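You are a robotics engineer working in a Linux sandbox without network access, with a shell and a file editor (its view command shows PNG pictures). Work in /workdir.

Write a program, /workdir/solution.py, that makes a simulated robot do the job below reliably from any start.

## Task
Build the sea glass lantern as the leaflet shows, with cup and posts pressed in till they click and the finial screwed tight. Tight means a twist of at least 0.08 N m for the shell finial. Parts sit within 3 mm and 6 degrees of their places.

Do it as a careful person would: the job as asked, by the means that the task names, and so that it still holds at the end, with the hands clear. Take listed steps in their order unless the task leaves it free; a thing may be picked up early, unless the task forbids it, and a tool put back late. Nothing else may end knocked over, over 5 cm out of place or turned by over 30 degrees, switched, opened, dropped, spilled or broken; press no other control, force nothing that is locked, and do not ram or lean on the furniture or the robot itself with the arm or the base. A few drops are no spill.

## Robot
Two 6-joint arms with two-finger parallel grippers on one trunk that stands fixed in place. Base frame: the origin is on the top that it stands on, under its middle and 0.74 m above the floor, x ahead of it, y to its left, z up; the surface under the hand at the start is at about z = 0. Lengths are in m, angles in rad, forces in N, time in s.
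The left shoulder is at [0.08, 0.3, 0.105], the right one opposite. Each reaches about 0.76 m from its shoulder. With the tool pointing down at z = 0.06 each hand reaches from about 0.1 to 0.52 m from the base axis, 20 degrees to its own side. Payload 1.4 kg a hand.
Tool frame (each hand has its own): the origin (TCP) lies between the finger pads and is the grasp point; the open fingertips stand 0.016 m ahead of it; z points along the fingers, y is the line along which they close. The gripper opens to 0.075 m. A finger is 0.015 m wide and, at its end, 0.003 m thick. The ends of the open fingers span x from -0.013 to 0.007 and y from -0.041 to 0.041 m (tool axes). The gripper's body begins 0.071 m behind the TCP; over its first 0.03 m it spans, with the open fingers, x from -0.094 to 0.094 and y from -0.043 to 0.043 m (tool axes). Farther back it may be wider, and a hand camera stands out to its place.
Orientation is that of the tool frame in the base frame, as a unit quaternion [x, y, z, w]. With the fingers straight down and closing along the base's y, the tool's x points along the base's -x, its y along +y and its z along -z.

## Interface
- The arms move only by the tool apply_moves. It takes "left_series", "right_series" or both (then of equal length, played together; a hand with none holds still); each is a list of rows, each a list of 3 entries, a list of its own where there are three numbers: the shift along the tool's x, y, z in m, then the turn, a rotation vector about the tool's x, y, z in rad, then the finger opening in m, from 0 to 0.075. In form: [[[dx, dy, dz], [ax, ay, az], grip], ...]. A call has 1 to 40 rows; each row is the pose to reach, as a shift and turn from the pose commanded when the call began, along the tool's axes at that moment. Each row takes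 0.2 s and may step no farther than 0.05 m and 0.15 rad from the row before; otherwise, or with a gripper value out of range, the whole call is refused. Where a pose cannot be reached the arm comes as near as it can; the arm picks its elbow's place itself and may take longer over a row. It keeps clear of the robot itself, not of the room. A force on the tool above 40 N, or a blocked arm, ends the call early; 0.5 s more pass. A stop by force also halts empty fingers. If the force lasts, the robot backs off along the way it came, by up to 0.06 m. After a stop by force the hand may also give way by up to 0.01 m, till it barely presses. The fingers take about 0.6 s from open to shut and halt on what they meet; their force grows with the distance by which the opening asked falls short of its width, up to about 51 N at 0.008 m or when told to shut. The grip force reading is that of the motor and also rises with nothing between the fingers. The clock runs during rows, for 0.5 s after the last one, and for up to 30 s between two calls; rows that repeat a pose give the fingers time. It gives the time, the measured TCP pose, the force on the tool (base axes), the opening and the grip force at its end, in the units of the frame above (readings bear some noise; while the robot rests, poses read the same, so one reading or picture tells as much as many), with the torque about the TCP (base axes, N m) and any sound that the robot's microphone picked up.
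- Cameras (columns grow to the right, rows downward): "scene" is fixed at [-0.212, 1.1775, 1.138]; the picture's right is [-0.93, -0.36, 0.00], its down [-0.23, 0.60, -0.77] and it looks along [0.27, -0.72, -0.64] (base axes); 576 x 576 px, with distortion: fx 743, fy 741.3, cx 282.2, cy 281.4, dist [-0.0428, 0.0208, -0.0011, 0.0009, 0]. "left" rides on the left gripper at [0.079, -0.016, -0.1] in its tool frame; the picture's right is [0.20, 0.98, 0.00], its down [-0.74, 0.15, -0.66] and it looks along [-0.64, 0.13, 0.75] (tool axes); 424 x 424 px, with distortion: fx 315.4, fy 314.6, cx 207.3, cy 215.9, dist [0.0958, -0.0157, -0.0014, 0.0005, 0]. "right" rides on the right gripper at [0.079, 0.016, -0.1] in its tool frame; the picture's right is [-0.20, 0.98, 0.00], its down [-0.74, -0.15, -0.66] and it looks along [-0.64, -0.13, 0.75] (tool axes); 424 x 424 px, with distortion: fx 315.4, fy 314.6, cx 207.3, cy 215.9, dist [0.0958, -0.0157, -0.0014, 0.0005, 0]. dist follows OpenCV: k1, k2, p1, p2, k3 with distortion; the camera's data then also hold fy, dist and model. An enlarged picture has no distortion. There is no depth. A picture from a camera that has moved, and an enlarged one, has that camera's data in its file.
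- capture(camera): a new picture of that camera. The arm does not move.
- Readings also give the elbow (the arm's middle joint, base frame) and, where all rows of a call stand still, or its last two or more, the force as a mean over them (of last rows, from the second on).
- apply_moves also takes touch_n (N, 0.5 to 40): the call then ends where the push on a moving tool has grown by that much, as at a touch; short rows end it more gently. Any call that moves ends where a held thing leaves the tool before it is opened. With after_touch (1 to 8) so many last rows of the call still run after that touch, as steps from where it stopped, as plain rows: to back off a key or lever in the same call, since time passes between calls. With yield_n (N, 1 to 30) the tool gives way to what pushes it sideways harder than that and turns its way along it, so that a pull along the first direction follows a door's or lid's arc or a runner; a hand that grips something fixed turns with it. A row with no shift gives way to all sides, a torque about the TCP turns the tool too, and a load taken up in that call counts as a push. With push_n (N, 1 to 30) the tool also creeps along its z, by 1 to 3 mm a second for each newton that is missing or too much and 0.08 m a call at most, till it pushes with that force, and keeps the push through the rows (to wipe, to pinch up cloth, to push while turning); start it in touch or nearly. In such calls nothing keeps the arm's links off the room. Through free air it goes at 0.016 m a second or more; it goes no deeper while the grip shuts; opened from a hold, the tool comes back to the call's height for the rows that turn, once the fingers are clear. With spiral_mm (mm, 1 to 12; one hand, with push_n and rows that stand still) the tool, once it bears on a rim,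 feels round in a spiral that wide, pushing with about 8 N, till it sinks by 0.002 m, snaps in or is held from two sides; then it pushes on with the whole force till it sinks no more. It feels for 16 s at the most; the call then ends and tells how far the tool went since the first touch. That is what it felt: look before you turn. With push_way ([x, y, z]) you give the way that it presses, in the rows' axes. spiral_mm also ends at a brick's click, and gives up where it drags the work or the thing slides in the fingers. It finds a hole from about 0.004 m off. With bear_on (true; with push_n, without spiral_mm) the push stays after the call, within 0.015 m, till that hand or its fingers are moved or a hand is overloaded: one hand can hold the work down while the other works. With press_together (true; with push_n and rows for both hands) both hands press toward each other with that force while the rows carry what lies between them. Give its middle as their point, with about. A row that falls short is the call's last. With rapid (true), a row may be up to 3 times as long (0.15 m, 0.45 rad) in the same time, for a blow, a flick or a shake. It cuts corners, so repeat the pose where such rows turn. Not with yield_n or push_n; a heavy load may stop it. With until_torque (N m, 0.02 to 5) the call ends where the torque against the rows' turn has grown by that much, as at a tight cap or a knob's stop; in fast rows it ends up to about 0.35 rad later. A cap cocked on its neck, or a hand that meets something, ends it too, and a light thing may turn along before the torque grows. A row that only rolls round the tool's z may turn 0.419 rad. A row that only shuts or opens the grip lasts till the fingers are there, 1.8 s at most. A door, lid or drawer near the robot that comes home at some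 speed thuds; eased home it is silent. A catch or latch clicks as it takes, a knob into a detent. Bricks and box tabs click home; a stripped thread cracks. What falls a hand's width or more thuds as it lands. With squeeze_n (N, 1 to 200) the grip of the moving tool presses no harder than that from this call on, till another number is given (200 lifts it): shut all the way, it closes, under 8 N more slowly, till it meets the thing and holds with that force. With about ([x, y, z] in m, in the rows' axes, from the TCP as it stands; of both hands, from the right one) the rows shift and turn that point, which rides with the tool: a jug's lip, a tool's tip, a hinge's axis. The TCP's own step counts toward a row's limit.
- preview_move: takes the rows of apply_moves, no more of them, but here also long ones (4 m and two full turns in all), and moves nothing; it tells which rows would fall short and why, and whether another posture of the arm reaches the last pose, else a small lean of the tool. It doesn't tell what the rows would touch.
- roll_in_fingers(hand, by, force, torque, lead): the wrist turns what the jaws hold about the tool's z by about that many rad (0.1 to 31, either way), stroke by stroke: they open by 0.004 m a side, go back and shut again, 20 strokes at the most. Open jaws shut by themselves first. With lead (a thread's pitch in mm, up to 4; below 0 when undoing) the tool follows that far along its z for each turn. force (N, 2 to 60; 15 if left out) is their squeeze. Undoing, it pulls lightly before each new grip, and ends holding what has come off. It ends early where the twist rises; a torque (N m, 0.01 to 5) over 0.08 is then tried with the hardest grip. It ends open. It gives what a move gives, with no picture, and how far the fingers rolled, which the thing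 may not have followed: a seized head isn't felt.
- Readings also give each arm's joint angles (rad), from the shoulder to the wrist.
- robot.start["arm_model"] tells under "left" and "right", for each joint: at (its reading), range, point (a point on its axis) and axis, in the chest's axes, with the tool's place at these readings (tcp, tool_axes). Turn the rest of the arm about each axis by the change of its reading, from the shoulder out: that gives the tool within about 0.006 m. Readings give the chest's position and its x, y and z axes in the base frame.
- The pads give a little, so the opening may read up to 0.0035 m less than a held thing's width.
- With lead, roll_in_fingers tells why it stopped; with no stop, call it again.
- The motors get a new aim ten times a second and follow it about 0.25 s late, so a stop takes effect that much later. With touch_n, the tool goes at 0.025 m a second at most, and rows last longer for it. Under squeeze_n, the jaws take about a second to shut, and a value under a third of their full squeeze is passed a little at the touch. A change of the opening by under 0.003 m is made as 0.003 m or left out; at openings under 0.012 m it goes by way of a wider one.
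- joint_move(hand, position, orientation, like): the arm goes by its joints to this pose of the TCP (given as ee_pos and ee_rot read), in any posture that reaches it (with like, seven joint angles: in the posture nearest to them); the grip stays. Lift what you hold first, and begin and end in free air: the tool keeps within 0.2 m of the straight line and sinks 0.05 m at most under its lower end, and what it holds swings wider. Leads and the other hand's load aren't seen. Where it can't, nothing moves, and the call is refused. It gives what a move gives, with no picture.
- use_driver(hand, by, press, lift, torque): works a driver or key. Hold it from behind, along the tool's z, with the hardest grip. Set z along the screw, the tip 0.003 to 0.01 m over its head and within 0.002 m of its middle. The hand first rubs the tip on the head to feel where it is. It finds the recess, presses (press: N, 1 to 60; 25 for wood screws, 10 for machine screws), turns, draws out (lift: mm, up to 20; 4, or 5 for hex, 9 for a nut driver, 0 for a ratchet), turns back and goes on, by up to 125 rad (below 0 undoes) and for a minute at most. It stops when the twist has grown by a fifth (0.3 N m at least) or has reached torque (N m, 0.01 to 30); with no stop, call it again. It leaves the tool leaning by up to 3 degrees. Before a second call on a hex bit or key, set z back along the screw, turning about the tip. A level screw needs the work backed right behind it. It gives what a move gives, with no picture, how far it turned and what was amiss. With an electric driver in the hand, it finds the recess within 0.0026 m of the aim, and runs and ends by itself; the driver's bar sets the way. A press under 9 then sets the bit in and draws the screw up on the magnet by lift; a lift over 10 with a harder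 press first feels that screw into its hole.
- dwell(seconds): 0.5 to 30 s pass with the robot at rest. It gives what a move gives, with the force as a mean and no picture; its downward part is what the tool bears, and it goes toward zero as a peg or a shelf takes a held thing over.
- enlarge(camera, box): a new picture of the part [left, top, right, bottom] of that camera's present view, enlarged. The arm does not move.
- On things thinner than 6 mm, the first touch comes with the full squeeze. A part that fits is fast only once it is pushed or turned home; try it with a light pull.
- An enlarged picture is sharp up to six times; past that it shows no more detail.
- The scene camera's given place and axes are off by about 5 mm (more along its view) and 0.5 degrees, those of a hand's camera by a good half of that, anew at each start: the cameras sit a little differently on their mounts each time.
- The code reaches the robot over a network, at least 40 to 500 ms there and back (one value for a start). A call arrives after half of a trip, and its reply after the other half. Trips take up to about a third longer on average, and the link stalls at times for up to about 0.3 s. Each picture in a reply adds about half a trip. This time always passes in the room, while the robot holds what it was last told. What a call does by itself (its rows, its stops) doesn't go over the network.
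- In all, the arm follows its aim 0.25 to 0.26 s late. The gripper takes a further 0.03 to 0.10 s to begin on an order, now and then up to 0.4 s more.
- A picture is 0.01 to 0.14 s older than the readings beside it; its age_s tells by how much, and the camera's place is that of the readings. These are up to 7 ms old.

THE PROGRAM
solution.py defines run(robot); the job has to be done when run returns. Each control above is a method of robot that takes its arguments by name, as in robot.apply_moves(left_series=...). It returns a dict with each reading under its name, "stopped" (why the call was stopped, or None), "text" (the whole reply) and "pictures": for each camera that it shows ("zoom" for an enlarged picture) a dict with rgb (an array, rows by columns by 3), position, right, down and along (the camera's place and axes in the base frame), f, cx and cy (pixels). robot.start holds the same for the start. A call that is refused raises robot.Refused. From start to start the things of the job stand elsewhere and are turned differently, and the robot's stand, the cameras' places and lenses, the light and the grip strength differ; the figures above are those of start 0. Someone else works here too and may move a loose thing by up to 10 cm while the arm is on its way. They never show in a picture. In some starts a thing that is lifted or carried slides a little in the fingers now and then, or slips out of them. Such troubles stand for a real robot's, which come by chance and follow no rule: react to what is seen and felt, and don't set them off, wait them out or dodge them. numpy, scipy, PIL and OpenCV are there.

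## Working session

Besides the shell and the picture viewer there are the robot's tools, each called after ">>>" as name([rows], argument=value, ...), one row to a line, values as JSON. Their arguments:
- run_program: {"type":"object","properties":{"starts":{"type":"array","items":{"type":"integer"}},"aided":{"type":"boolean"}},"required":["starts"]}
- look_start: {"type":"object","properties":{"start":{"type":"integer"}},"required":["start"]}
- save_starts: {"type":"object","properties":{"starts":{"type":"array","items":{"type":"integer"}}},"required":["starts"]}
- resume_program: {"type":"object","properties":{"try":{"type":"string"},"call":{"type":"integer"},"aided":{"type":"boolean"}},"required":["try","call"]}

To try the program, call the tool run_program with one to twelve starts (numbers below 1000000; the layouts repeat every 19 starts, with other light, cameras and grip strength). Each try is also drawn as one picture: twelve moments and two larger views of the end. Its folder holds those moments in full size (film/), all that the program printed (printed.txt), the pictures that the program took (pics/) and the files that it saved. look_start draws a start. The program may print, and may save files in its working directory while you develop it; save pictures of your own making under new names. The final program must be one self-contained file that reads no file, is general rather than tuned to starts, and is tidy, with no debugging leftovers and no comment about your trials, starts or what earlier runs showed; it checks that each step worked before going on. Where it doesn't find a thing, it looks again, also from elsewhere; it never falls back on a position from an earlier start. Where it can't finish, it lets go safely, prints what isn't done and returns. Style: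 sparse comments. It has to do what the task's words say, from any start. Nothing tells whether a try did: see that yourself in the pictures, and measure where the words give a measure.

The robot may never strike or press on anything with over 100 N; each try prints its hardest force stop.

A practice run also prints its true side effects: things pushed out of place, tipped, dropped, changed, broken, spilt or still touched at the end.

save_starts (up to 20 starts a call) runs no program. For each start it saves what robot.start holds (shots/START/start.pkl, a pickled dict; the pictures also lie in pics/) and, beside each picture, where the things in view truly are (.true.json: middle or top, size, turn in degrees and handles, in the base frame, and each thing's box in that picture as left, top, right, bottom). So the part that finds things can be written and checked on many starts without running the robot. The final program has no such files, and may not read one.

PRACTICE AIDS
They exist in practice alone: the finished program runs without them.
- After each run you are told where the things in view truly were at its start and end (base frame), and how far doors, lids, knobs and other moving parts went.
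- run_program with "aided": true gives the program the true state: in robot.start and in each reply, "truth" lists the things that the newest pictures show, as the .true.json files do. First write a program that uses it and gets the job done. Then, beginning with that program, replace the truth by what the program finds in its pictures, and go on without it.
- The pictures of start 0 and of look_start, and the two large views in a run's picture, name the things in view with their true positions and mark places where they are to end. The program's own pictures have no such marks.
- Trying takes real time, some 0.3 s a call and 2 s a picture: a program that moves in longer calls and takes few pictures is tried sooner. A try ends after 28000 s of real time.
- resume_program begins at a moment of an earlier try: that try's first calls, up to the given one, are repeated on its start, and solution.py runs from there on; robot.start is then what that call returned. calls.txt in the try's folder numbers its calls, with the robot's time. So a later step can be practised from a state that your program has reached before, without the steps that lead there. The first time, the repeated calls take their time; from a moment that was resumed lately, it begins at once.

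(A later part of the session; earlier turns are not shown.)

```bash
cd /workdir && cat src/a_kin.py src/b_shape.py
```

```text
"""Builds the sea glass lantern with two arms, guided by models of its parts that are fitted to the pictures."""
import collections
import itertools
import math

import cv2
import numpy as np
from scipy.sparse.csgraph import dijkstra
from scipy.spatial import ConvexHull, cKDTree
from scipy.spatial.transform import Rotation

HANDS = ('left', 'right')
UP = np.array([0.0, 0.0, 1.0])


# ---------------------------------------------------------------- geometry

def unit(v):
    v = np.asarray(v, float)
    return v / np.maximum(np.linalg.norm(v, axis=-1, keepdims=True), 1e-12)


def turn(vector):
    return cv2.Rodrigues(np.asarray(vector, float))[0]


def turn_vector(R):
    return Rotation.from_matrix(R).as_rotvec()


def axis_turn(axis, angle):
    angle = np.asarray(angle, float)
    R = np.zeros(angle.shape + (3, 3))
    i, j = (axis + 1) % 3, (axis + 2) % 3
    R[..., axis, axis] = 1
    R[..., i, i] = R[..., j, j] = np.cos(angle)
    R[..., j, i] = np.sin(angle)
    R[..., i, j] = -np.sin(angle)
    return R


def pose(p=(0, 0, 0), R=None):
    p = np.asarray(p, float)
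    R = np.eye(3) if R is None else R
    T = np.zeros(np.broadcast_shapes(p.shape[:-1], R.shape[:-2]) + (4, 4))
    T[..., :3, :3], T[..., :3, 3], T[..., 3, 3] = R, p, 1
    return T


def flat_pose(x, y, z=0.0, yaw=0.0):
    return pose((x, y, z), axis_turn(2, yaw))


def inverse(T):
    R = np.swapaxes(T[..., :3, :3], -1, -2)
    return pose(-(R @ T[..., :3, 3:])[..., 0], R)


def apply(T, points):
    return np.asarray(points, float) @ np.swapaxes(T[..., :3, :3], -1, -2) + (T[:3, 3] if T.ndim == 2 else T[..., None, :3, 3])


def shifted(T, by):
    T = T.copy()
    T[..., :3, 3] += by
    return T


def nudged(T, step):
    """The pose T, shifted and turned about its own origin along the outer axes."""
    return pose(T[:3, 3] + step[:3], turn(step[3:]) @ T[:3, :3])


def difference(A, B):
    """The step that takes pose B to pose A."""
    return np.r_[A[:3, 3] - B[:3, 3], turn_vector(A[:3, :3] @ B[:3, :3].T)]


def yaw_of(T):
    return math.atan2(T[1, 0] - T[0, 1], T[0, 0] + T[1, 1])


def tilt_of(T):
    return math.acos(np.clip(T[2, 2], -1, 1))


def wrap(angle, period=2 * math.pi):
    return (angle + period / 2) % period - period / 2


def down_tool(heading, tilt):
    """Tool axes: fingers down and leaning by tilt toward the heading, closing across the heading."""
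    return axis_turn(2, heading) @ axis_turn(1, -np.asarray(tilt, float)) @ DOWN


# ---------------------------------------------------------------- arms

DOWN = np.diag([-1.0, 1.0, -1.0])
FOOT = {'left': np.array([0.06, 0.3, 0.0]), 'right': np.array([0.06, -0.3, 0.0])}
SHOULDER = np.array([0.02, 0.0, 0.105])
UPPER_ARM = np.array([0.0, 0.0, 0.264])
FOREARM = np.array([0.245, 0.0, 0.06])
WRIST = np.array([0.0, 0.0, -0.074])
WRIST_TO_TCP = np.array([0.044, 0.0, 0.1663])
JOINT_LOW = np.array([-2.58, -1.535, 0.035, -1.535, -1.535, -2.059])
JOINT_HIGH = np.array([2.58, 2.059, 3.054, 1.535, 1.535, 2.059])
LIMIT_ROOM = 0.03
LINK_MASSES = ((1, 1, 1.2, (0, 0, 0.158)), (2, 2, 0.9, (0.122, 0, 0.03)), (3, 3, 0.45, (0.05, 0, -0.05)),
               (5, 5, 0.9, (-0.044, 0, -0.1)))


def links(q):
    """Frames of the turret, upper arm, forearm, wrist, hand and tool, from the arm's foot."""
    q = np.asarray(q, float)
    R0 = axis_turn(2, q[..., 0])
    R1 = R0 @ axis_turn(1, q[..., 1])
    R2 = R1 @ axis_turn(1, q[..., 2] - math.pi / 2)
    R3 = R2 @ axis_turn(1, q[..., 3] - math.pi / 2)
    R4 = R3 @ axis_turn(0, q[..., 4])
    R5 = R4 @ axis_turn(2, q[..., 5]) @ DOWN
    shoulder = R0 @ SHOULDER
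    elbow = shoulder + R1 @ UPPER_ARM
    wrist = elbow + R2 @ FOREARM
    centre = wrist + R3 @ WRIST
    return [pose(R=R0), pose(shoulder, R1), pose(elbow, R2), pose(wrist, R3), pose(centre, R4), pose(centre + R5 @ WRIST_TO_TCP, R5)]


def joint_lines(frames):
    """A point on each joint's axis, and the axis."""
    which = ((0, 2), (1, 1), (2, 1), (3, 1), (4, 0), (4, 2))
    return (np.stack([frames[k][..., :3, 3] for k, _ in which], -2),
            np.stack([frames[k][..., :3, axis] for k, axis in which], -2))


def gravity_load(q):
    """The torque that the arm's weight puts on each joint."""
    frames = links(q)
    points, axes = joint_lines(frames)
    load = np.zeros(np.shape(q))
    for link, last_joint, mass, middle in LINK_MASSES:
        lever = apply(frames[link], [middle]) - points
        load[..., :last_joint + 1] += (np.cross(lever, -9.81 * mass * UP) * axes).sum(-1)[..., :last_joint + 1]
    return load


class Arm:
    """An arm whose foot and joint angles differ from its readings by the given errors."""

    def __init__(self, hand, foot_error=(0,) * 6, offsets=0.0):
        self.hand, self.foot = hand, nudged(pose(FOOT[hand]), np.asarray(foot_error, float))
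        self.low, self.high = JOINT_LOW + offsets, JOINT_HIGH + offsets

    def links(self, q):
        return [self.foot @ frame for frame in links(q)]

    def forward(self, q):
        return self.foot @ links(q)[-1]

    def reach(self, T):
        """Joint angles for tool poses, and the room that is left to the nearest limit (below 0: out of reach)."""
        T = inverse(self.foot) @ T
        R = T[..., :3, :3]
        centre = T[..., :3, 3] - R @ WRIST_TO_TCP
        q0 = np.arctan2(centre[..., 1], centre[..., 0])
        M = axis_turn(2, -q0) @ R @ DOWN
        pitch = np.arctan2(M[..., 0, 2], M[..., 2, 2])
        q4 = np.arcsin(np.clip(-M[..., 1, 2], -1, 1))
        q5 = np.arctan2(M[..., 1, 0], M[..., 1, 1])
        radius = np.hypot(centre[..., 0], centre[..., 1])
        x = radius - SHOULDER[0] - WRIST[2] * np.sin(pitch)
        z = centre[..., 2] - SHOULDER[2] - WRIST[2] * np.cos(pitch)
        a, b = UPPER_ARM[2], np.linalg.norm(FOREARM)
        bend = np.arccos(np.clip((x * x + z * z - a * a - b * b) / (2 * a * b), -1, 1))
        q1 = np.arctan2(x, z) - np.arctan2(b * np.sin(bend), a + b * np.cos(bend))
        q2 = bend + math.atan2(FOREARM[2], FOREARM[0])
        q = np.stack([q0, q1, q2, wrap(pitch + math.pi - q1 - q2), q4, q5], -1)
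        room = np.minimum(q - self.low, self.high - q).min(-1)
        return q, np.minimum(room, np.minimum(bend - 0.3, (radius - 0.07) * 10)) - LIMIT_ROOM

    def solve(self, T):
        return self.reach(T)[0]

    def jacobian(self, q, point):
        points, axes = joint_lines(self.links(q))
        return np.c_[np.cross(axes, point - points), axes].T


AS_READ = {hand: Arm(hand) for hand in HANDS}


def joint_reading(reply, hand):
    return AS_READ[hand].solve(pose(reply[hand + '_ee_pos'], Rotation.from_quat(reply[hand + '_ee_rot']).as_matrix()))


# ---------------------------------------------------------------- shapes

class Solid:
    """A convex solid, given by its corners."""

    def __init__(self, *corners):
        self.corners = np.vstack(corners).astype(float)
        planes = ConvexHull(self.corners).equations
        self.planes = planes[np.unique(planes.round(5) + 0.0, axis=0, return_index=True)[1]]
        self.middle = (self.corners.min(0) + self.corners.max(0)) / 2
        self.radius = np.linalg.norm(self.corners - self.middle, axis=1).max()

    def distance(self, points):
        return (points @ self.planes[:, :3].T + self.planes[:, 3]).max(-1)

    def hides(self, points, eye, grow):
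        """Which of the points the solid hides from the eye."""
        near = passes_near(points, eye, self.middle, self.radius + 2 * abs(grow))
        if near.any():
            height = points[near] @ self.planes[:, :3].T + self.planes[:, 3] - grow
            slope = (eye - points[near]) @ self.planes[:, :3].T
            at = -height / np.where(np.abs(slope) < 1e-12, 1e-12, slope)
            enter = np.where(slope <= -1e-12, at, 0).max(1)
            leave = np.where(slope > -1e-12, at, 1).min(1)
            near[near] = np.maximum(enter, 0) < np.minimum(leave, 1)
        return near


def passes_near(points, eye, middle, radius):
    rays = eye - points
    along = np.clip(((middle - points) * rays).sum(-1) / (rays * rays).sum(-1), 0, 1)
    return np.linalg.norm(points + along[..., None] * rays - middle, axis=-1) < radius


def box(x, y, z):
    return Solid(list(itertools.product(x, y, z)))


def rectangle(half_x, half_y, z, x=0.0, y=0.0):
    return np.array([(x + a * half_x, y + b * half_y, z) for a, b in ((1, 1), (-1, 1), (-1, -1), (1, -1))])


def square(half, z, x=0.0, y=0.0):
    return rectangle(half, half, z, x, y)


def circle(radius, z, n=16):
    a = np.arange(n) * 2 * math.pi / n
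    return np.c_[radius * np.cos(a), radius * np.sin(a), np.full(n, z)]


def turned(profile, n=24):
    return Solid(*[circle(r, z, n) for r, z in profile])


def walls(profile):
    return [a + b for a, b in zip(profile, profile[1:])]


def loop(points):
    return list(zip(points, np.roll(points, -1, 0)))


def cage(*levels):
    """The edges of a stack of polygons."""
    return [e for level in levels for e in loop(level)] + [e for a, b in zip(levels, levels[1:]) for e in zip(a, b)]


def quarters(*points):
    return [np.vstack(points) @ axis_turn(2, k * math.pi / 2).T for k in range(4)]


def along_edges(edges, lengths, gap):
    """Evenly spread points on edges, and the edge of each."""
    counts = np.clip(np.round(lengths / gap), 1, 60).astype(int)
    edge = np.repeat(np.arange(len(edges)), counts)
    share = (np.arange(len(edge)) - np.repeat(np.cumsum(counts) - counts, counts) + 0.5) / counts[edge]
    return edges[edge, 0] + (edges[edge, 1] - edges[edge, 0]) * share[:, None], edge


class Shape:
    """Solids that hide, a hull that collides, and the edges that show in a picture."""

    def __init__(self, solids, edges=(), rings=(), cones=(), hull=None, period=math.pi / 2):
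        self.solids, self.hull, self.cones, self.period = list(solids), list(hull or solids), list(cones), period
        ring_edges = [e for r, z in rings for e in loop(circle(r * 1.001, z, 36 if r > 0.005 else 12))]
        self.edges = np.array(list(edges) + ring_edges).reshape(-1, 2, 3)
        self.corners = np.vstack([s.corners for s in self.hull])
        self.middle = (self.corners.min(0) + self.corners.max(0)) / 2
        self.radius = np.linalg.norm(self.corners - self.middle, axis=1).max()
        self.skin = self.spread_over_hull(300)

    def spread_over_hull(self, count):
        faces = np.vstack([s.corners[ConvexHull(s.corners).simplices] for s in self.hull])
        area = np.linalg.norm(np.cross(faces[:, 1] - faces[:, 0], faces[:, 2] - faces[:, 0]), axis=1)
        random = np.random.default_rng(0)
        chosen = faces[random.choice(len(faces), count, p=area / area.sum())]
        return (chosen * random.dirichlet(np.ones(3), count)[..., None]).sum(1)

    def edges_from(self, eye):
        """The edges, with the outlines that the round walls have from this eye."""
        outlines = []
        for r0, z0, r1, z1 in self.cones:
            cosine = (r0 + (r1 - r0) * (eye[2] - z0) / (z1 - z0)) / max(math.hypot(*eye[:2]), 1e-6)
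            if abs(cosine) < 1:
                for a in math.atan2(eye[1], eye[0]) + np.array([-1, 1]) * math.acos(cosine):
                    outlines.append([(r * math.cos(a), r * math.sin(a), z) for r, z in ((r0, z0), (r1, z1))])
        return np.vstack([self.edges, np.reshape(outlines, (-1, 2, 3))])

    def hides(self, points, eye, grow=-0.0002):
        hidden = passes_near(points, eye, self.middle, self.radius + 2 * abs(grow))
        if hidden.any():
            hidden[hidden] = np.any([solid.hides(points[hidden], eye, grow) for solid in self.solids], 0)
        return hidden

    def distance(self, points):
        return np.min([s.distance(points) for s in self.hull], 0)


# ---------------------------------------------------------------- the kit

BASE_TOP = 0.026
PITCH = 0.048
SOCKET = 0.0105
SOCKET_FLOOR = 0.012
POST_SHOULDER = 0.114
POST_LENGTH = 0.124
PANE_HALF = 0.0435
PANE_HEIGHT = 0.098
FRAME_HEIGHT = 0.012
ROOF_EAVE = 0.0095
ROOF_TOP = 0.0505
STUD_TIP = 0.0585
CUP_FLOOR = 0.011
CUP_HEIGHT = 0.024


def base_shape():
    pin = [(0.00375, BASE_TOP), (0.00375, 0.0318), (0.0026, 0.033)]
    solids = [box((-0.07, 0.07), (-0.07, 0.07), (0.002, SOCKET_FLOOR)), turned(pin, 12)]
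    for strip in ((-0.07, -PITCH - SOCKET), (SOCKET - PITCH, PITCH - SOCKET), (PITCH + SOCKET, 0.07)):
        solids += [box(strip, (-0.07, 0.07), (0.002, BASE_TOP)), box((-0.07, 0.07), strip, (0.002, BASE_TOP))]
    edges = cage(square(0.07, 0.002), square(0.07, BASE_TOP))
    for x, y, _ in square(PITCH, 0):
        edges += loop(square(SOCKET, BASE_TOP, x, y))
    return Shape(solids, edges, cones=walls(pin), hull=[box((-0.07, 0.07), (-0.07, 0.07), (0, BASE_TOP)), solids[1]])


def post_shape():
    pin = [(0.0029, 0.112), (0.0029, 0.121), (0.0012, POST_LENGTH)]
    middle = (0.00597, 0.00597)
    bars = quarters(square(0.00403, BASE_TOP - SOCKET_FLOOR, *middle), square(0.00403, 0.11, *middle), square(0.00262, POST_SHOULDER, *middle))
    foot = [square(0.01, 0), square(0.01, BASE_TOP - SOCKET_FLOOR)]
    edges = loop(foot[0]) + list(zip(*foot))
    for bar in bars:
        edges += list(zip(bar[[0, 1, 3]], bar[[4, 5, 7]])) + cage(bar[4:8], bar[8:])
    solids = [box((-0.004, 0.004), (-0.004, 0.004), (0, 0.112)), turned(pin, 12), Solid(*foot)] + [Solid(bar) for bar in bars]
    return Shape(solids, edges, cones=walls(pin), hull=[Solid(square(0.01, 0), square(0.01, POST_SHOULDER)), solids[1]])


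def pane_shape():
    half = [(PANE_HALF - 0.003, 0), (PANE_HALF, 0.003), (PANE_HALF, PANE_HEIGHT - 0.003), (PANE_HALF - 0.003, PANE_HEIGHT)]
    faces = [np.array([(x, y, z) for x, z in half + [(-x, z) for x, z in half[::-1]]]) for y in (-0.0015, 0.0015)]
    return Shape([Solid(*faces)], loop(faces[0]) + loop(faces[1]), period=math.pi)


def frame_shape():
    bars = quarters(list(itertools.product((0.0392, 0.061), (-0.061, 0.061), (0, FRAME_HEIGHT))))
    edges = [e for half in (0.0392, 0.061) for e in cage(square(half, 0), square(half, FRAME_HEIGHT))]
    for x, y, _ in square(PITCH, 0):
        edges += loop(square(0.00365, FRAME_HEIGHT, x, y))
    return Shape([Solid(bar) for bar in bars], edges)


def roof_shape():
    levels = [square(0.055, ROOF_EAVE), square(0.017, 0.0307), square(0.017, ROOF_TOP)]
    stud = [(0.0029, ROOF_TOP), (0.0029, STUD_TIP)]
    solids = [Solid(*levels[:2]), Solid(*levels[1:]), turned(stud, 12), Solid(square(0.037, 0), square(0.038, ROOF_EAVE))]
    return Shape(solids, cage(*levels), rings=stud, cones=walls(stud))


def cup_shape():
    outer, inner = circle(0.0235, 0, 18), circle(0.0223, 0, 18)
    wall = [(0.0235, 0.009), (0.0235, CUP_HEIGHT)]
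    foot = turned([(0.0115, 0), (0.0115, 0.009)])
    solids = [foot, turned([wall[0], (0.0235, CUP_FLOOR)])]
    solids += [Solid([p + z * UP for p in (outer[k], outer[k - 1], inner[k], inner[k - 1]) for _, z in wall]) for k in range(18)]
    return Shape(solids, rings=wall + [(0.022, CUP_HEIGHT), (0.0115, 0)], cones=walls(wall), hull=[foot, turned(wall)], period=0)


def candle_shape():
    wall = [(0.02, 0.0008), (0.02, 0.0492)]
    return Shape([turned(wall, 36)], rings=wall, cones=walls(wall), period=0)


def finial_shape():
    collar = [(0.0125, 0), (0.0125, 0.011)]
    shell = [(0.0125, 0.011), (0.014, 0.013), (0.014, 0.021), (0.001, 0.044)]
    return Shape([turned(collar), turned(shell)], rings=collar, cones=walls(collar) + walls(shell[1:]), period=0)


def block_shape(half_x, half_y, height):
    levels = [rectangle(half_x, half_y, z) for z in (0, height)]
    return Shape([Solid(*levels)], cage(*levels), period=math.pi)


def leaflet_shape():
    sheet = np.array([(-0.0965, 0.21, 0), (-0.0965, -0.21, 0), (0.0965, -0.21, 0.265), (0.0965, 0.21, 0.265)])
    return Shape([Solid(sheet, rectangle(0.0965, 0.21, 0))], loop(sheet), period=2 * math.pi)


SHAPES = {'base': base_shape(), 'post': post_shape(), 'pane': pane_shape(), 'frame': frame_shape(), 'roof': roof_shape(),
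          'cup': cup_shape(), 'candle': candle_shape(), 'finial': finial_shape(), 'leaflet': leaflet_shape(),
          'post block': block_shape(0.1, 0.03, 0.028), 'pane block': block_shape(0.085, 0.052, 0.026)}
RACKS = {'post block': ('post', [flat_pose(x, 0, 0.008) for x in (-0.075, -0.025, 0.025, 0.075)]),
         'pane block': ('pane', [flat_pose(x, 0, 0.008, math.pi / 2) for x in (-0.06, -0.02, 0.02, 0.06)])}
```

```bash
cd /workdir && cat src/c_world.py src/d_see.py
```

```text
# ---------------------------------------------------------------- the robot's own body

# Sections of a finger: z, back edge x, inner face y, outer face y.
FINGER_SECTIONS = np.array([(0.016, -0.006, 0.0, 0.003), (-0.005, -0.023, 0.0005, 0.007), (-0.038, -0.05, 0.002, 0.018),
                            (-0.058, -0.094, 0.003, 0.024)])
FINGER_FRONT = 0.007


def finger_shape():
    levels = [list(itertools.product((back, FINGER_FRONT), (inner, outer), (z,))) for z, back, inner, outer in FINGER_SECTIONS]
    return Shape([Solid(*levels[:3]), Solid(*levels[2:])])


def finger_balls():
    balls = []
    for z in (0.0143, 0.009, 0.003, -0.004, -0.012, -0.022, -0.034, -0.046, -0.056):
        back, inner, outer = (np.interp(-z, -FINGER_SECTIONS[:, 0], FINGER_SECTIONS[:, k]) for k in (1, 2, 3))
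        r = (outer - inner) / 2
        for x in np.linspace(back + r, FINGER_FRONT - r, int((FINGER_FRONT - back) / (1.6 * r + 0.004)) + 2):
            balls.append((x, inner + r, z, r))
    return np.array(balls)


def rod(start, end, radius, count):
    return np.c_[np.linspace(start, end, count), np.full(count, radius)]


FINGER, FINGER_BALLS = finger_shape(), finger_balls()
PALM = Shape([box((-0.094, 0.009), (-0.07, 0.07), (-0.085, -0.056))])
LINK_BALLS = {
    1: np.vstack([rod((0, 0, 0), (0, 0, 0.2), 0.045, 5), rod((0, 0, 0.264), (0, 0, 0.264), 0.056, 1)]),
    2: np.vstack([rod((0.04, 0, 0.05), (0.245, 0, 0.06), 0.044, 6)]),
    3: np.vstack([rod((0.045, 0, -0.074), (0.075, 0, -0.074), 0.041, 2), rod((0.04, 0, -0.025), (0.04, 0, -0.025), 0.042, 1)]),
    5: np.vstack([rod((-0.044, 0, -0.105), (-0.044, 0, -0.17), 0.035, 3), rod((-0.005, 0, -0.122), (0.06, 0, -0.122), 0.017, 4),
                  rod((-0.08, 0, -0.097), (-0.08, 0, -0.097), 0.02, 1)]
                 + [rod((-0.083, y, -0.074), (-0.004, y, -0.074), 0.016, 5) for y in (-0.031, 0, 0.031)])}
POLE = np.vstack([rod((0, 0, 0.0), (0, 0, 0.075), 0.062, 3), rod((0, 0, 0.085), (-0.22, 0, 0.62), 0.035, 16)])
UPPER_ARM_BALLS = len(LINK_BALLS[1])
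HAND_BALLS = UPPER_ARM_BALLS + len(LINK_BALLS[2]) + len(LINK_BALLS[3])


def arm_balls(arm, q, gap):
    """Middles and radii of balls that fill the arm, from the shoulder to the fingertips."""
    frames = arm.links(q)
    camera = (0.085, -0.017 if arm.hand == 'left' else 0.017, -0.107, 0.027)
    finger = FINGER_BALLS + (0, gap / 2, 0, 0)
    groups = dict(LINK_BALLS)
    groups[5] = np.vstack([groups[5], camera, finger, finger * (1, -1, 1, 1)])
    return (np.concatenate([apply(frames[k], balls[:, :3]) for k, balls in groups.items()], -2),
            np.concatenate([balls[:, 3] for balls in groups.values()]))


# ---------------------------------------------------------------- what is known of the world

DEGREE = math.pi / 180
PLAY = np.array([0.0025, 0, 0, 0, 0, 0.0007])
# The errors of an arm: joint offsets, stray errors that change with posture, sag for each N m, and the place of its foot.
ARM_ERRORS = np.array([np.zeros(6), np.zeros(6), [0, 0.0012, 0.0017, 0.0052, 0.01, 0.005], [0, 0, 0, 0, -0.012, 0]])
ARM_SPREAD = np.array([[0.008, 0.008, 0.009, 0.048, 0.028, 0.04], [0.0022, 0.0022, 0.0026, 0.0034, 0.0034, 0.0034],
                       [0, 0.0003, 0.0003, 0.002, 0.003, 0.003], [0.025, 0.015, 0.01, 0.004, 0.006, 0]])
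ARM_TERMS = {'left': np.arange(24).reshape(4, 6), 'right': np.arange(24, 48).reshape(4, 6)}
BODY_COUNT = 24


def spread(shift, height, tilt, yaw):
    return np.array([shift, shift, height, tilt * DEGREE, tilt * DEGREE, yaw * DEGREE])


def twists(point, axes):
    return np.block([[axes, np.cross(point, axes.T).T], [np.zeros((3, 3)), axes]])


class Body:
    """A camera or a thing. Its pose is held relative to its parent: the table (None), a hand or another body."""

    def __init__(self, kind, slot):
        self.kind, self.slot, self.shape = kind, slot, SHAPES.get(kind)
        self.parent, self.anchor, self.colour = None, None, kind

    def __str__(self):
        return self.kind if self.colour == self.kind else f'{self.colour} {self.kind}'


class World:
    """One Kalman filter over the errors of both arms, the mounts of the cameras and the poses of all things."""

    def __init__(self, start):
        size = 48 + 6 * BODY_COUNT
        self.x, self.P, self.bodies = np.zeros(size), np.zeros((size, size)), []
        self.q = {hand: joint_reading(start, hand) for hand in HANDS}
        self.gap = {hand: start[hand + '_finger_gap'] for hand in HANDS}
        self.wall = -0.47
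        self.play = {hand: np.zeros(6) for hand in HANDS}
        self.cameras = {camera: self.add('camera') for camera in HANDS + ('scene',)}
        self.put(self.cameras['scene'], camera_pose(start['pictures']['scene']), spread(0.006, 0.015, 0.5, 0.5))
        for hand, terms in ARM_TERMS.items():
            self.x[terms], self.P[terms, terms] = ARM_ERRORS, ARM_SPREAD ** 2
            tool = AS_READ[hand].forward(self.q[hand])
            self.put(self.cameras[hand], inverse(tool) @ camera_pose(start['pictures'][hand]), spread(0.002, 0.004, 0.3, 0.3), hand)
            # The readings are truest in the resting posture.
            self.x, self.P = self.corrected(self.x, self.P, self.slopes(hand, tool[:3, 3]), tool[:3, 3] - self.pose(hand)[:3, 3],
                                            np.full(3, 0.002 ** -2))

    def add(self, kind):
        first = 48 + 6 * len(self.bodies)
        self.bodies.append(Body(kind, slice(first, first + 6)))
        return self.bodies[-1]

    def things(self):
        return [body for body in self.bodies if body.shape and body.anchor is not None]

    def children(self, parent):
        return [body for body in self.things() if body.parent == parent]

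    def family(self, body):
        return [body] + self.children(body)

    def put(self, body, local, sigmas, parent=None, about=None):
        """Set a pose in the parent's frame afresh; the sigmas hold along the body's own axes, or those of about."""
        body.parent, body.anchor = parent, local.copy()
        self.x[body.slot], self.P[body.slot], self.P[:, body.slot] = 0, 0, 0
        self.doubt(body, sigmas, about)

    def doubt(self, body, sigmas, about=None):
        local = self.local(body)
        about = local if about is None else about
        A = np.zeros((6, 6))
        A[:3, :3] = A[3:, 3:] = about[:3, :3]
        A[:3, 3:] = np.cross(about[:3, :3].T, local[:3, 3] - about[:3, 3]).T
        self.P[body.slot, body.slot] += (A * sigmas ** 2) @ A.T

    def local(self, body):
        return nudged(body.anchor, self.x[body.slot])

    def arm(self, hand):
        return Arm(hand, self.x[ARM_TERMS[hand][3]], self.x[ARM_TERMS[hand][0]])

    def joint_errors(self, hand, q):
        offsets, stray, sag, _ = self.x[ARM_TERMS[hand]]
        return offsets + stray + sag * gravity_load(q)

    def joints(self, hand):
        """The joint angles as they truly are."""
        return self.q[hand] + self.joint_errors(hand, self.q[hand]) + self.play[hand]

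    def note_joints(self, hand, q, by_way_of=()):
        """Take new readings. The farther the arm has gone, the less is still known of its stray errors."""
        for step in np.diff([self.q[hand], *by_way_of, q], axis=0):
            self.play[hand] = np.clip(self.play[hand] - step, -PLAY, PLAY)
        moved = np.abs(q - self.q[hand])
        keep = math.exp(-np.linalg.norm(moved) / 0.7) * (1 - 0.2 * np.minimum(moved / 0.01, 1))
        terms = ARM_TERMS[hand][1]
        self.x[terms] *= keep
        self.P[terms] *= keep[:, None]
        self.P[:, terms] *= keep
        self.P[terms, terms] += (1 - keep ** 2) * ARM_SPREAD[1] ** 2
        self.q[hand] = q

    def pose(self, node):
        if node is None:
            return np.eye(4)
        return self.arm(node).forward(self.joints(node)) if node in HANDS else self.pose(node.parent) @ self.local(node)

    def motion(self, node):
        """The pose of a hand or body, and its twist about the origin for a change in each term of the state."""
        G = np.zeros((6, len(self.x)))
        if node is None:
            return np.eye(4), G
        if node in HANDS:
            arm, q = self.arm(node), self.joints(node)
            J = arm.jacobian(q, np.zeros(3))
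            G[:, ARM_TERMS[node].ravel()] = np.c_[J, J, J * gravity_load(q), twists(arm.foot[:3, 3], np.eye(3))]
            return arm.forward(q), G
        above, G = self.motion(node.parent)
        T = above @ self.local(node)
        G[:, node.slot] = twists(T[:3, 3], above[:3, :3])
        return T, G

    def slopes(self, node, point):
        """How a point that rides on a hand or body moves with each term of the state."""
        G = self.motion(node)[1]
        return G[:3] + np.cross(G[3:].T, point).T

    def doubt_between(self, a, b, point):
        """The largest level doubt of where a point of a lies on b, and its direction."""
        J = (self.slopes(a, point) - self.slopes(b, point))[:2]
        values, vectors = np.linalg.eigh(J @ self.P @ J.T)
        return math.sqrt(values[1]), np.r_[vectors[:, 1], 0]

    def corrected(self, x0, P, slopes, misses, weights):
        """One step of the iterated update from the prior x0, P; gives the new state and its covariance."""
        used = np.flatnonzero(slopes.any(0))
        J = slopes[:, used]
        H = J.T @ (J * weights[:, None])
        gain = np.linalg.solve(np.eye(len(used)) + P[np.ix_(used, used)] @ H, P[used]).T
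        x = x0 + gain @ (J.T @ (weights * misses) + H @ (self.x - x0)[used])
        P = P - gain @ H @ P[used]
        return x, (P + P.T) / 2

    def balls(self, hand):
        return np.column_stack(arm_balls(self.arm(hand), self.joints(hand), self.gap[hand]))

    def hidden(self, points, camera, eye, but=(), hands=HANDS):
        """Which points the robot, or things other than those named, hide from a camera at eye."""
        hidden = np.zeros(len(points), bool)
        covers = [(body.shape, self.pose(body), -0.0002) for body in self.things() if body not in but]
        balls = [POLE]
        for hand in hands:
            tool = self.pose(hand)
            for side in (1, -1):
                finger = tool @ pose((0, side * self.gap[hand] / 2, 0), np.diag([1.0, side, 1.0]))
                covers.append((FINGER, finger, 0.0015))
            if hand == camera:
                covers.append((PALM, tool, 0.0))
            else:
                balls.append(self.balls(hand)[:-2 * len(FINGER_BALLS)])
        for shape, T, grow in covers:
            back = inverse(T)
            hidden |= shape.hides(apply(back, points), apply(back, eye), grow)
        balls = np.vstack(balls)
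        return hidden | passes_near(points[:, None], eye, balls[:, :3], balls[:, 3]).any(1)


# ---------------------------------------------------------------- pictures

BINS = 8
EDGE_CONTRAST = 0.3


def camera_pose(data):
    u, _, v = np.linalg.svd(np.array([data['right'], data['down'], data['along']], float).T)
    return pose(data['position'], u @ v)


def edge_worth(gradient):
    return gradient ** 2 / (gradient ** 2 + EDGE_CONTRAST ** 2)


class Picture:
    """A picture without distortion."""

    def __init__(self, camera, data):
        self.camera, self.f, self.centre = camera, data['f'], np.array([data['cx'], data['cy']])
        self.rgb = np.asarray(data['rgb'])
        self.size = np.array(self.rgb.shape[1::-1])
        if 'dist' in data:
            K = np.array([[self.f, 0, data['cx']], [0, data['fy'], data['cy']], [0, 0, 1]])
            even = np.array([K[0], [0, self.f, data['cy']], K[2]])
            maps = cv2.initUndistortRectifyMap(K, np.asarray(data['dist'], float), None, even, tuple(self.size), cv2.CV_32FC1)
            self.rgb = cv2.remap(self.rgb, *maps, cv2.INTER_CUBIC, borderMode=cv2.BORDER_REPLICATE)
        self.tone = cv2.GaussianBlur(np.sqrt(self.rgb.astype(np.float32) + 4), (0, 0), 0.7)
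        self.maps = {}

    def pixels(self, eye, points):
        seen = apply(inverse(eye), points)
        return seen[..., :2] / np.maximum(seen[..., 2:], 1e-3) * self.f + self.centre

    def rays(self, eye, pixels):
        pixels = np.atleast_2d(pixels)
        return np.c_[(pixels - self.centre) / self.f, np.ones(len(pixels))] @ eye[:3, :3].T

    def shows(self, pixels, border=4):
        return ((pixels > border) & (pixels < self.size - 1 - border)).all(-1)

    def edges_across(self, pixels, normals, reach, count=4):
        """Offsets and worth of the strongest edges on the lines through the pixels."""
        steps = np.arange(-reach - 1, reach + 2)[:, None]
        profile = 0
        for side in (-1.5, 0, 1.5):
            at = (pixels[:, None] + steps * normals[:, None] + side * (normals[:, ::-1] * (1, -1))[:, None]).astype(np.float32)
            profile = profile + cv2.remap(self.tone, at, None, cv2.INTER_LINEAR, borderMode=cv2.BORDER_REPLICATE) / 3
        gradient = np.linalg.norm(profile[:, 2:] - profile[:, :-2], axis=2) / 2
        a, b, c = gradient[:, :-2], gradient[:, 1:-1], gradient[:, 2:]
        peaks = np.where((b > a) & (b >= c), b, 0)
        offsets = np.arange(1 - reach, reach) + np.clip(0.5 * (a - c) / np.minimum(a - 2 * b + c, -1e-6), -0.5, 0.5)
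        best = np.argsort(-peaks, 1)[:, :count]
        return np.take_along_axis(offsets, best, 1), edge_worth(np.take_along_axis(peaks, best, 1))

    def edge_maps(self, cell):
        """For each direction, how clearly an edge runs near each cell of the shrunken picture."""
        if cell not in self.maps:
            tone = cv2.resize(self.tone, None, fx=1 / cell, fy=1 / cell, interpolation=cv2.INTER_AREA)
            gx, gy = cv2.Sobel(tone, -1, 1, 0, scale=1 / 8), cv2.Sobel(tone, -1, 0, 1, scale=1 / 8)
            xx, xy, yy = (gx * gx).sum(2), (gx * gy).sum(2), (gy * gy).sum(2)
            maps = []
            for a in np.arange(BINS) * math.pi / BINS:
                across = xx * math.cos(a) ** 2 + xy * math.sin(2 * a) + yy * math.sin(a) ** 2
                worth = across / (across + EDGE_CONTRAST ** 2) * (across > 0.8 * (xx + yy))
                maps.append(cv2.GaussianBlur(worth.astype(np.float32), (0, 0), 1.0))
            self.maps[cell] = np.minimum(np.array(maps) * 1.3, 1)
        return self.maps[cell]

    def shift_scores(self, outlines, cell, window):
        """For each outline (pixels, normals), how well it lies on edges at every shift within the window."""
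        n = int(window / cell) + 1
        maps = np.pad((self.edge_maps(cell) * 255).astype(np.uint8), ((0, 0), (2 * n + 1,) * 2, (2 * n + 1,) * 2), constant_values=25)
        patches = np.lib.stride_tricks.sliding_window_view(maps, (2 * n + 1, 2 * n + 1), (1, 2))
        scores = []
        for pixels, normals in outlines:
            at = np.clip(np.round((pixels + 0.5) / cell - 0.5).astype(int) + n + 1, 0, np.array(patches.shape[2:0:-1]) - 1)
            direction = np.round(np.arctan2(normals[:, 1], normals[:, 0]) / math.pi * BINS).astype(int) % BINS
            scores.append(patches[direction, at[:, 1], at[:, 0]].sum(0, dtype=np.float32) / (255 * max(len(at), 20)))
        return np.array(scores), np.stack(np.meshgrid(*[np.arange(-n, n + 1) * cell] * 2), -1)


def outline(picture, eye, shape, T, gap, border=4):
    """Points on the edges of a shape that face the camera, in its own frame, with their pixels and normals."""
    local_eye = apply(inverse(T), eye[:3, 3])
    edges = shape.edges_from(local_eye)
    edges = edges[(apply(inverse(eye) @ T, edges)[..., 2] > 0.02).all(1)]
    ends = picture.pixels(eye, apply(T, edges))
    lengths = np.linalg.norm(ends[:, 1] - ends[:, 0], axis=1)
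    points, edge = along_edges(edges, lengths, gap)
    pixels = picture.pixels(eye, apply(T, points))
    keep = picture.shows(pixels, border) & ((np.arange(len(edge)) * 0.618034) % 1 < lengths[edge] / gap)
    keep[keep] = ~shape.hides(points[keep], local_eye)
    return points[keep], pixels[keep], (unit(ends[:, 1] - ends[:, 0])[:, ::-1] * (-1, 1))[edge[keep]]


class Sight:
    """The edges of some bodies, as a picture should show them."""

    def __init__(self, world, picture, bodies, gap, border=4):
        self.world, self.picture, self.bodies = world, picture, bodies
        eye = world.pose(world.cameras[picture.camera])
        poses = [world.pose(body) for body in bodies]
        parts = [outline(picture, eye, body.shape, T, gap, border) for body, T in zip(bodies, poses)]
        owner = np.concatenate([np.full(len(part[0]), k) for k, part in enumerate(parts)])
        points, pixels, normals = (np.vstack(column) for column in zip(*parts))
        placed = np.vstack([apply(T, part[0]) for T, part in zip(poses, parts)])
        seen = ~world.hidden(placed, picture.camera, eye[:3, 3], bodies)
        for k, (body, T) in enumerate(zip(bodies, poses)):
            rest = seen & (owner != k)
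            seen[rest] = ~body.shape.hides(apply(inverse(T), placed[rest]), apply(inverse(T), eye[:3, 3]))
        self.owner, self.points, self.pixels, self.normals = owner[seen], points[seen], pixels[seen], normals[seen]
        self.scale = picture.f / np.linalg.norm(placed[seen] - eye[:3, 3], axis=1)

    def __len__(self):
        return len(self.points)

    def project(self):
        """Where the points lie for the present state, and how they move with each of its terms."""
        eye, eye_motion = self.world.motion(self.world.cameras[self.picture.camera])
        pixels, slopes = np.zeros((len(self), 2)), np.zeros((len(self), 2, len(self.world.x)))
        for k in np.unique(self.owner):
            T, motion = self.world.motion(self.bodies[k])
            mine = self.owner == k
            points = apply(T, self.points[mine])
            seen = apply(inverse(eye), points)
            flat = seen[:, :2] / seen[:, 2:]
            pull = (eye[:3, :2].T - flat[..., None] * eye[:3, 2]) * self.picture.f / seen[:, 2, None, None]
            pixels[mine] = flat * self.picture.f + self.picture.centre
            slopes[mine] = np.concatenate([pull, np.cross(points[:, None], pull)], 2) @ (motion - eye_motion)
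        return pixels, slopes


def align(world, picture, bodies):
    """Search as widely as the state is in doubt, and move it to where the bodies' edges meet the picture's."""
    P = world.P
    for _ in range(3):
        sight = Sight(world, picture, bodies, 8, -10)
        if len(sight) < 12:
            return
        some = np.unique(np.linspace(0, len(sight) - 1, 220).astype(int))
        pixels, slopes = (a[some] for a in sight.project())
        used = np.flatnonzero(slopes.any((0, 1)))
        values, vectors = np.linalg.eigh(P[np.ix_(used, used)])
        moves = slopes[..., used] @ (vectors * np.sqrt(np.maximum(values, 0)))
        mean = moves.mean(0)
        shift_doubt = mean @ mean.T + np.eye(2) * 4
        window = min(3.2 * math.sqrt(shift_doubt.diagonal().max()) + 2, 160)
        modes, sizes, _ = np.linalg.svd((moves - mean).reshape(2 * len(some), -1), full_matrices=False)
        modes, sizes = (modes * sizes).T[:4].reshape(-1, len(some), 2), sizes[:4] / math.sqrt(len(some))
        for cell in (1, 1.5, 2, 3, 4):
            halves = np.round(sizes / cell * 1.0).astype(int)
            if np.prod(2 * halves + 1) * (window / cell) ** 2 < 45000:
                break
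        halves = np.minimum(halves, (4, 2, 1, 0)[:len(halves)])
        grid = np.array(list(itertools.product(*[np.arange(-h, h + 1) * 2.4 / (h + 0.5) for h in halves])))
        guesses = pixels + np.tensordot(grid, modes, 1)
        scores, shifts = picture.shift_scores([(guess, sight.normals[some]) for guess in guesses], cell, window)
        scores -= 0.004 * ((grid ** 2).sum(1)[:, None, None] + (shifts @ np.linalg.inv(shift_doubt) * shifts).sum(2))
        k, row, column = np.unravel_index(scores.argmax(), scores.shape)
        weights = np.full(2 * len(some), 2.0 / len(some) / cell ** 2)
        x0 = world.x
        for _ in range(2):
            world.x, narrowed = world.corrected(x0, P, slopes.reshape(len(weights), -1), (guesses[k] + shifts[row, column] - pixels).ravel(), weights)
            pixels, slopes = (a[some] for a in sight.project())
        P = narrowed
        if cell < 2:
            return


def fit(world, picture, bodies, x0):
    """Lay the bodies' edges on the picture's. Gives the new covariance, and each body's share of edges met and count."""
    for reach, blur in ((7, 2.5), (4, 1.3), (3, 0.8)):
        sight = Sight(world, picture, bodies, 5)
        if len(sight) < 12:
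            return world.P, np.zeros(len(bodies)), np.zeros(len(bodies))
        offsets, worth = picture.edges_across(sight.pixels, sight.normals, reach)
        for _ in range(3):
            pixels, slopes = sight.project()
            misses = offsets - ((pixels - sight.pixels) * sight.normals).sum(1)[:, None]
            odds = worth * np.exp(-misses ** 2 / (2 * (blur ** 2 + (0.0001 * sight.scale[:, None]) ** 2)))
            odds /= odds.sum(1, keepdims=True) + 0.1
            met = odds.sum(1)
            totals = np.bincount(sight.owner, met, len(bodies))
            weights = met * np.minimum(1, 20 / (totals + 1e-9))[sight.owner] / (0.6 ** 2 + (0.00012 * sight.scale) ** 2)
            world.x, P = world.corrected(x0, world.P, np.einsum('nij,ni->nj', slopes, sight.normals),
                                         (odds * misses).sum(1) / (met + 1e-9), weights)
    counts = np.bincount(sight.owner, minlength=len(bodies))
    return P, np.bincount(sight.owner, met > 0.5, len(bodies)) / np.maximum(counts, 1), counts


def observe(world, picture, bodies, least=0.7, fewest=25):
    """Update the world from a picture. True if the bodies were seen, False if they should have been, else None."""
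    x0 = world.x
    if len(Sight(world, picture, bodies, 5)) < fewest:
        return None
    align(world, picture, bodies)
    P, shares, counts = fit(world, picture, bodies, x0)
    doubt = np.sqrt(world.P.diagonal()) + 1e-9
    surprise = (world.x - x0) / doubt @ np.linalg.solve(world.P / np.outer(doubt, doubt) + 1e-9 * np.eye(len(x0)), (world.x - x0) / doubt)
    world.last = (bodies[0].kind, shares @ counts / max(counts.sum(), 1), counts.sum(), surprise)  # DEBUG
    if counts.sum() >= 0.8 * fewest and shares @ counts > least * counts.sum() and surprise < 60:
        world.P = P
        return True
    world.x = x0
    return False
```

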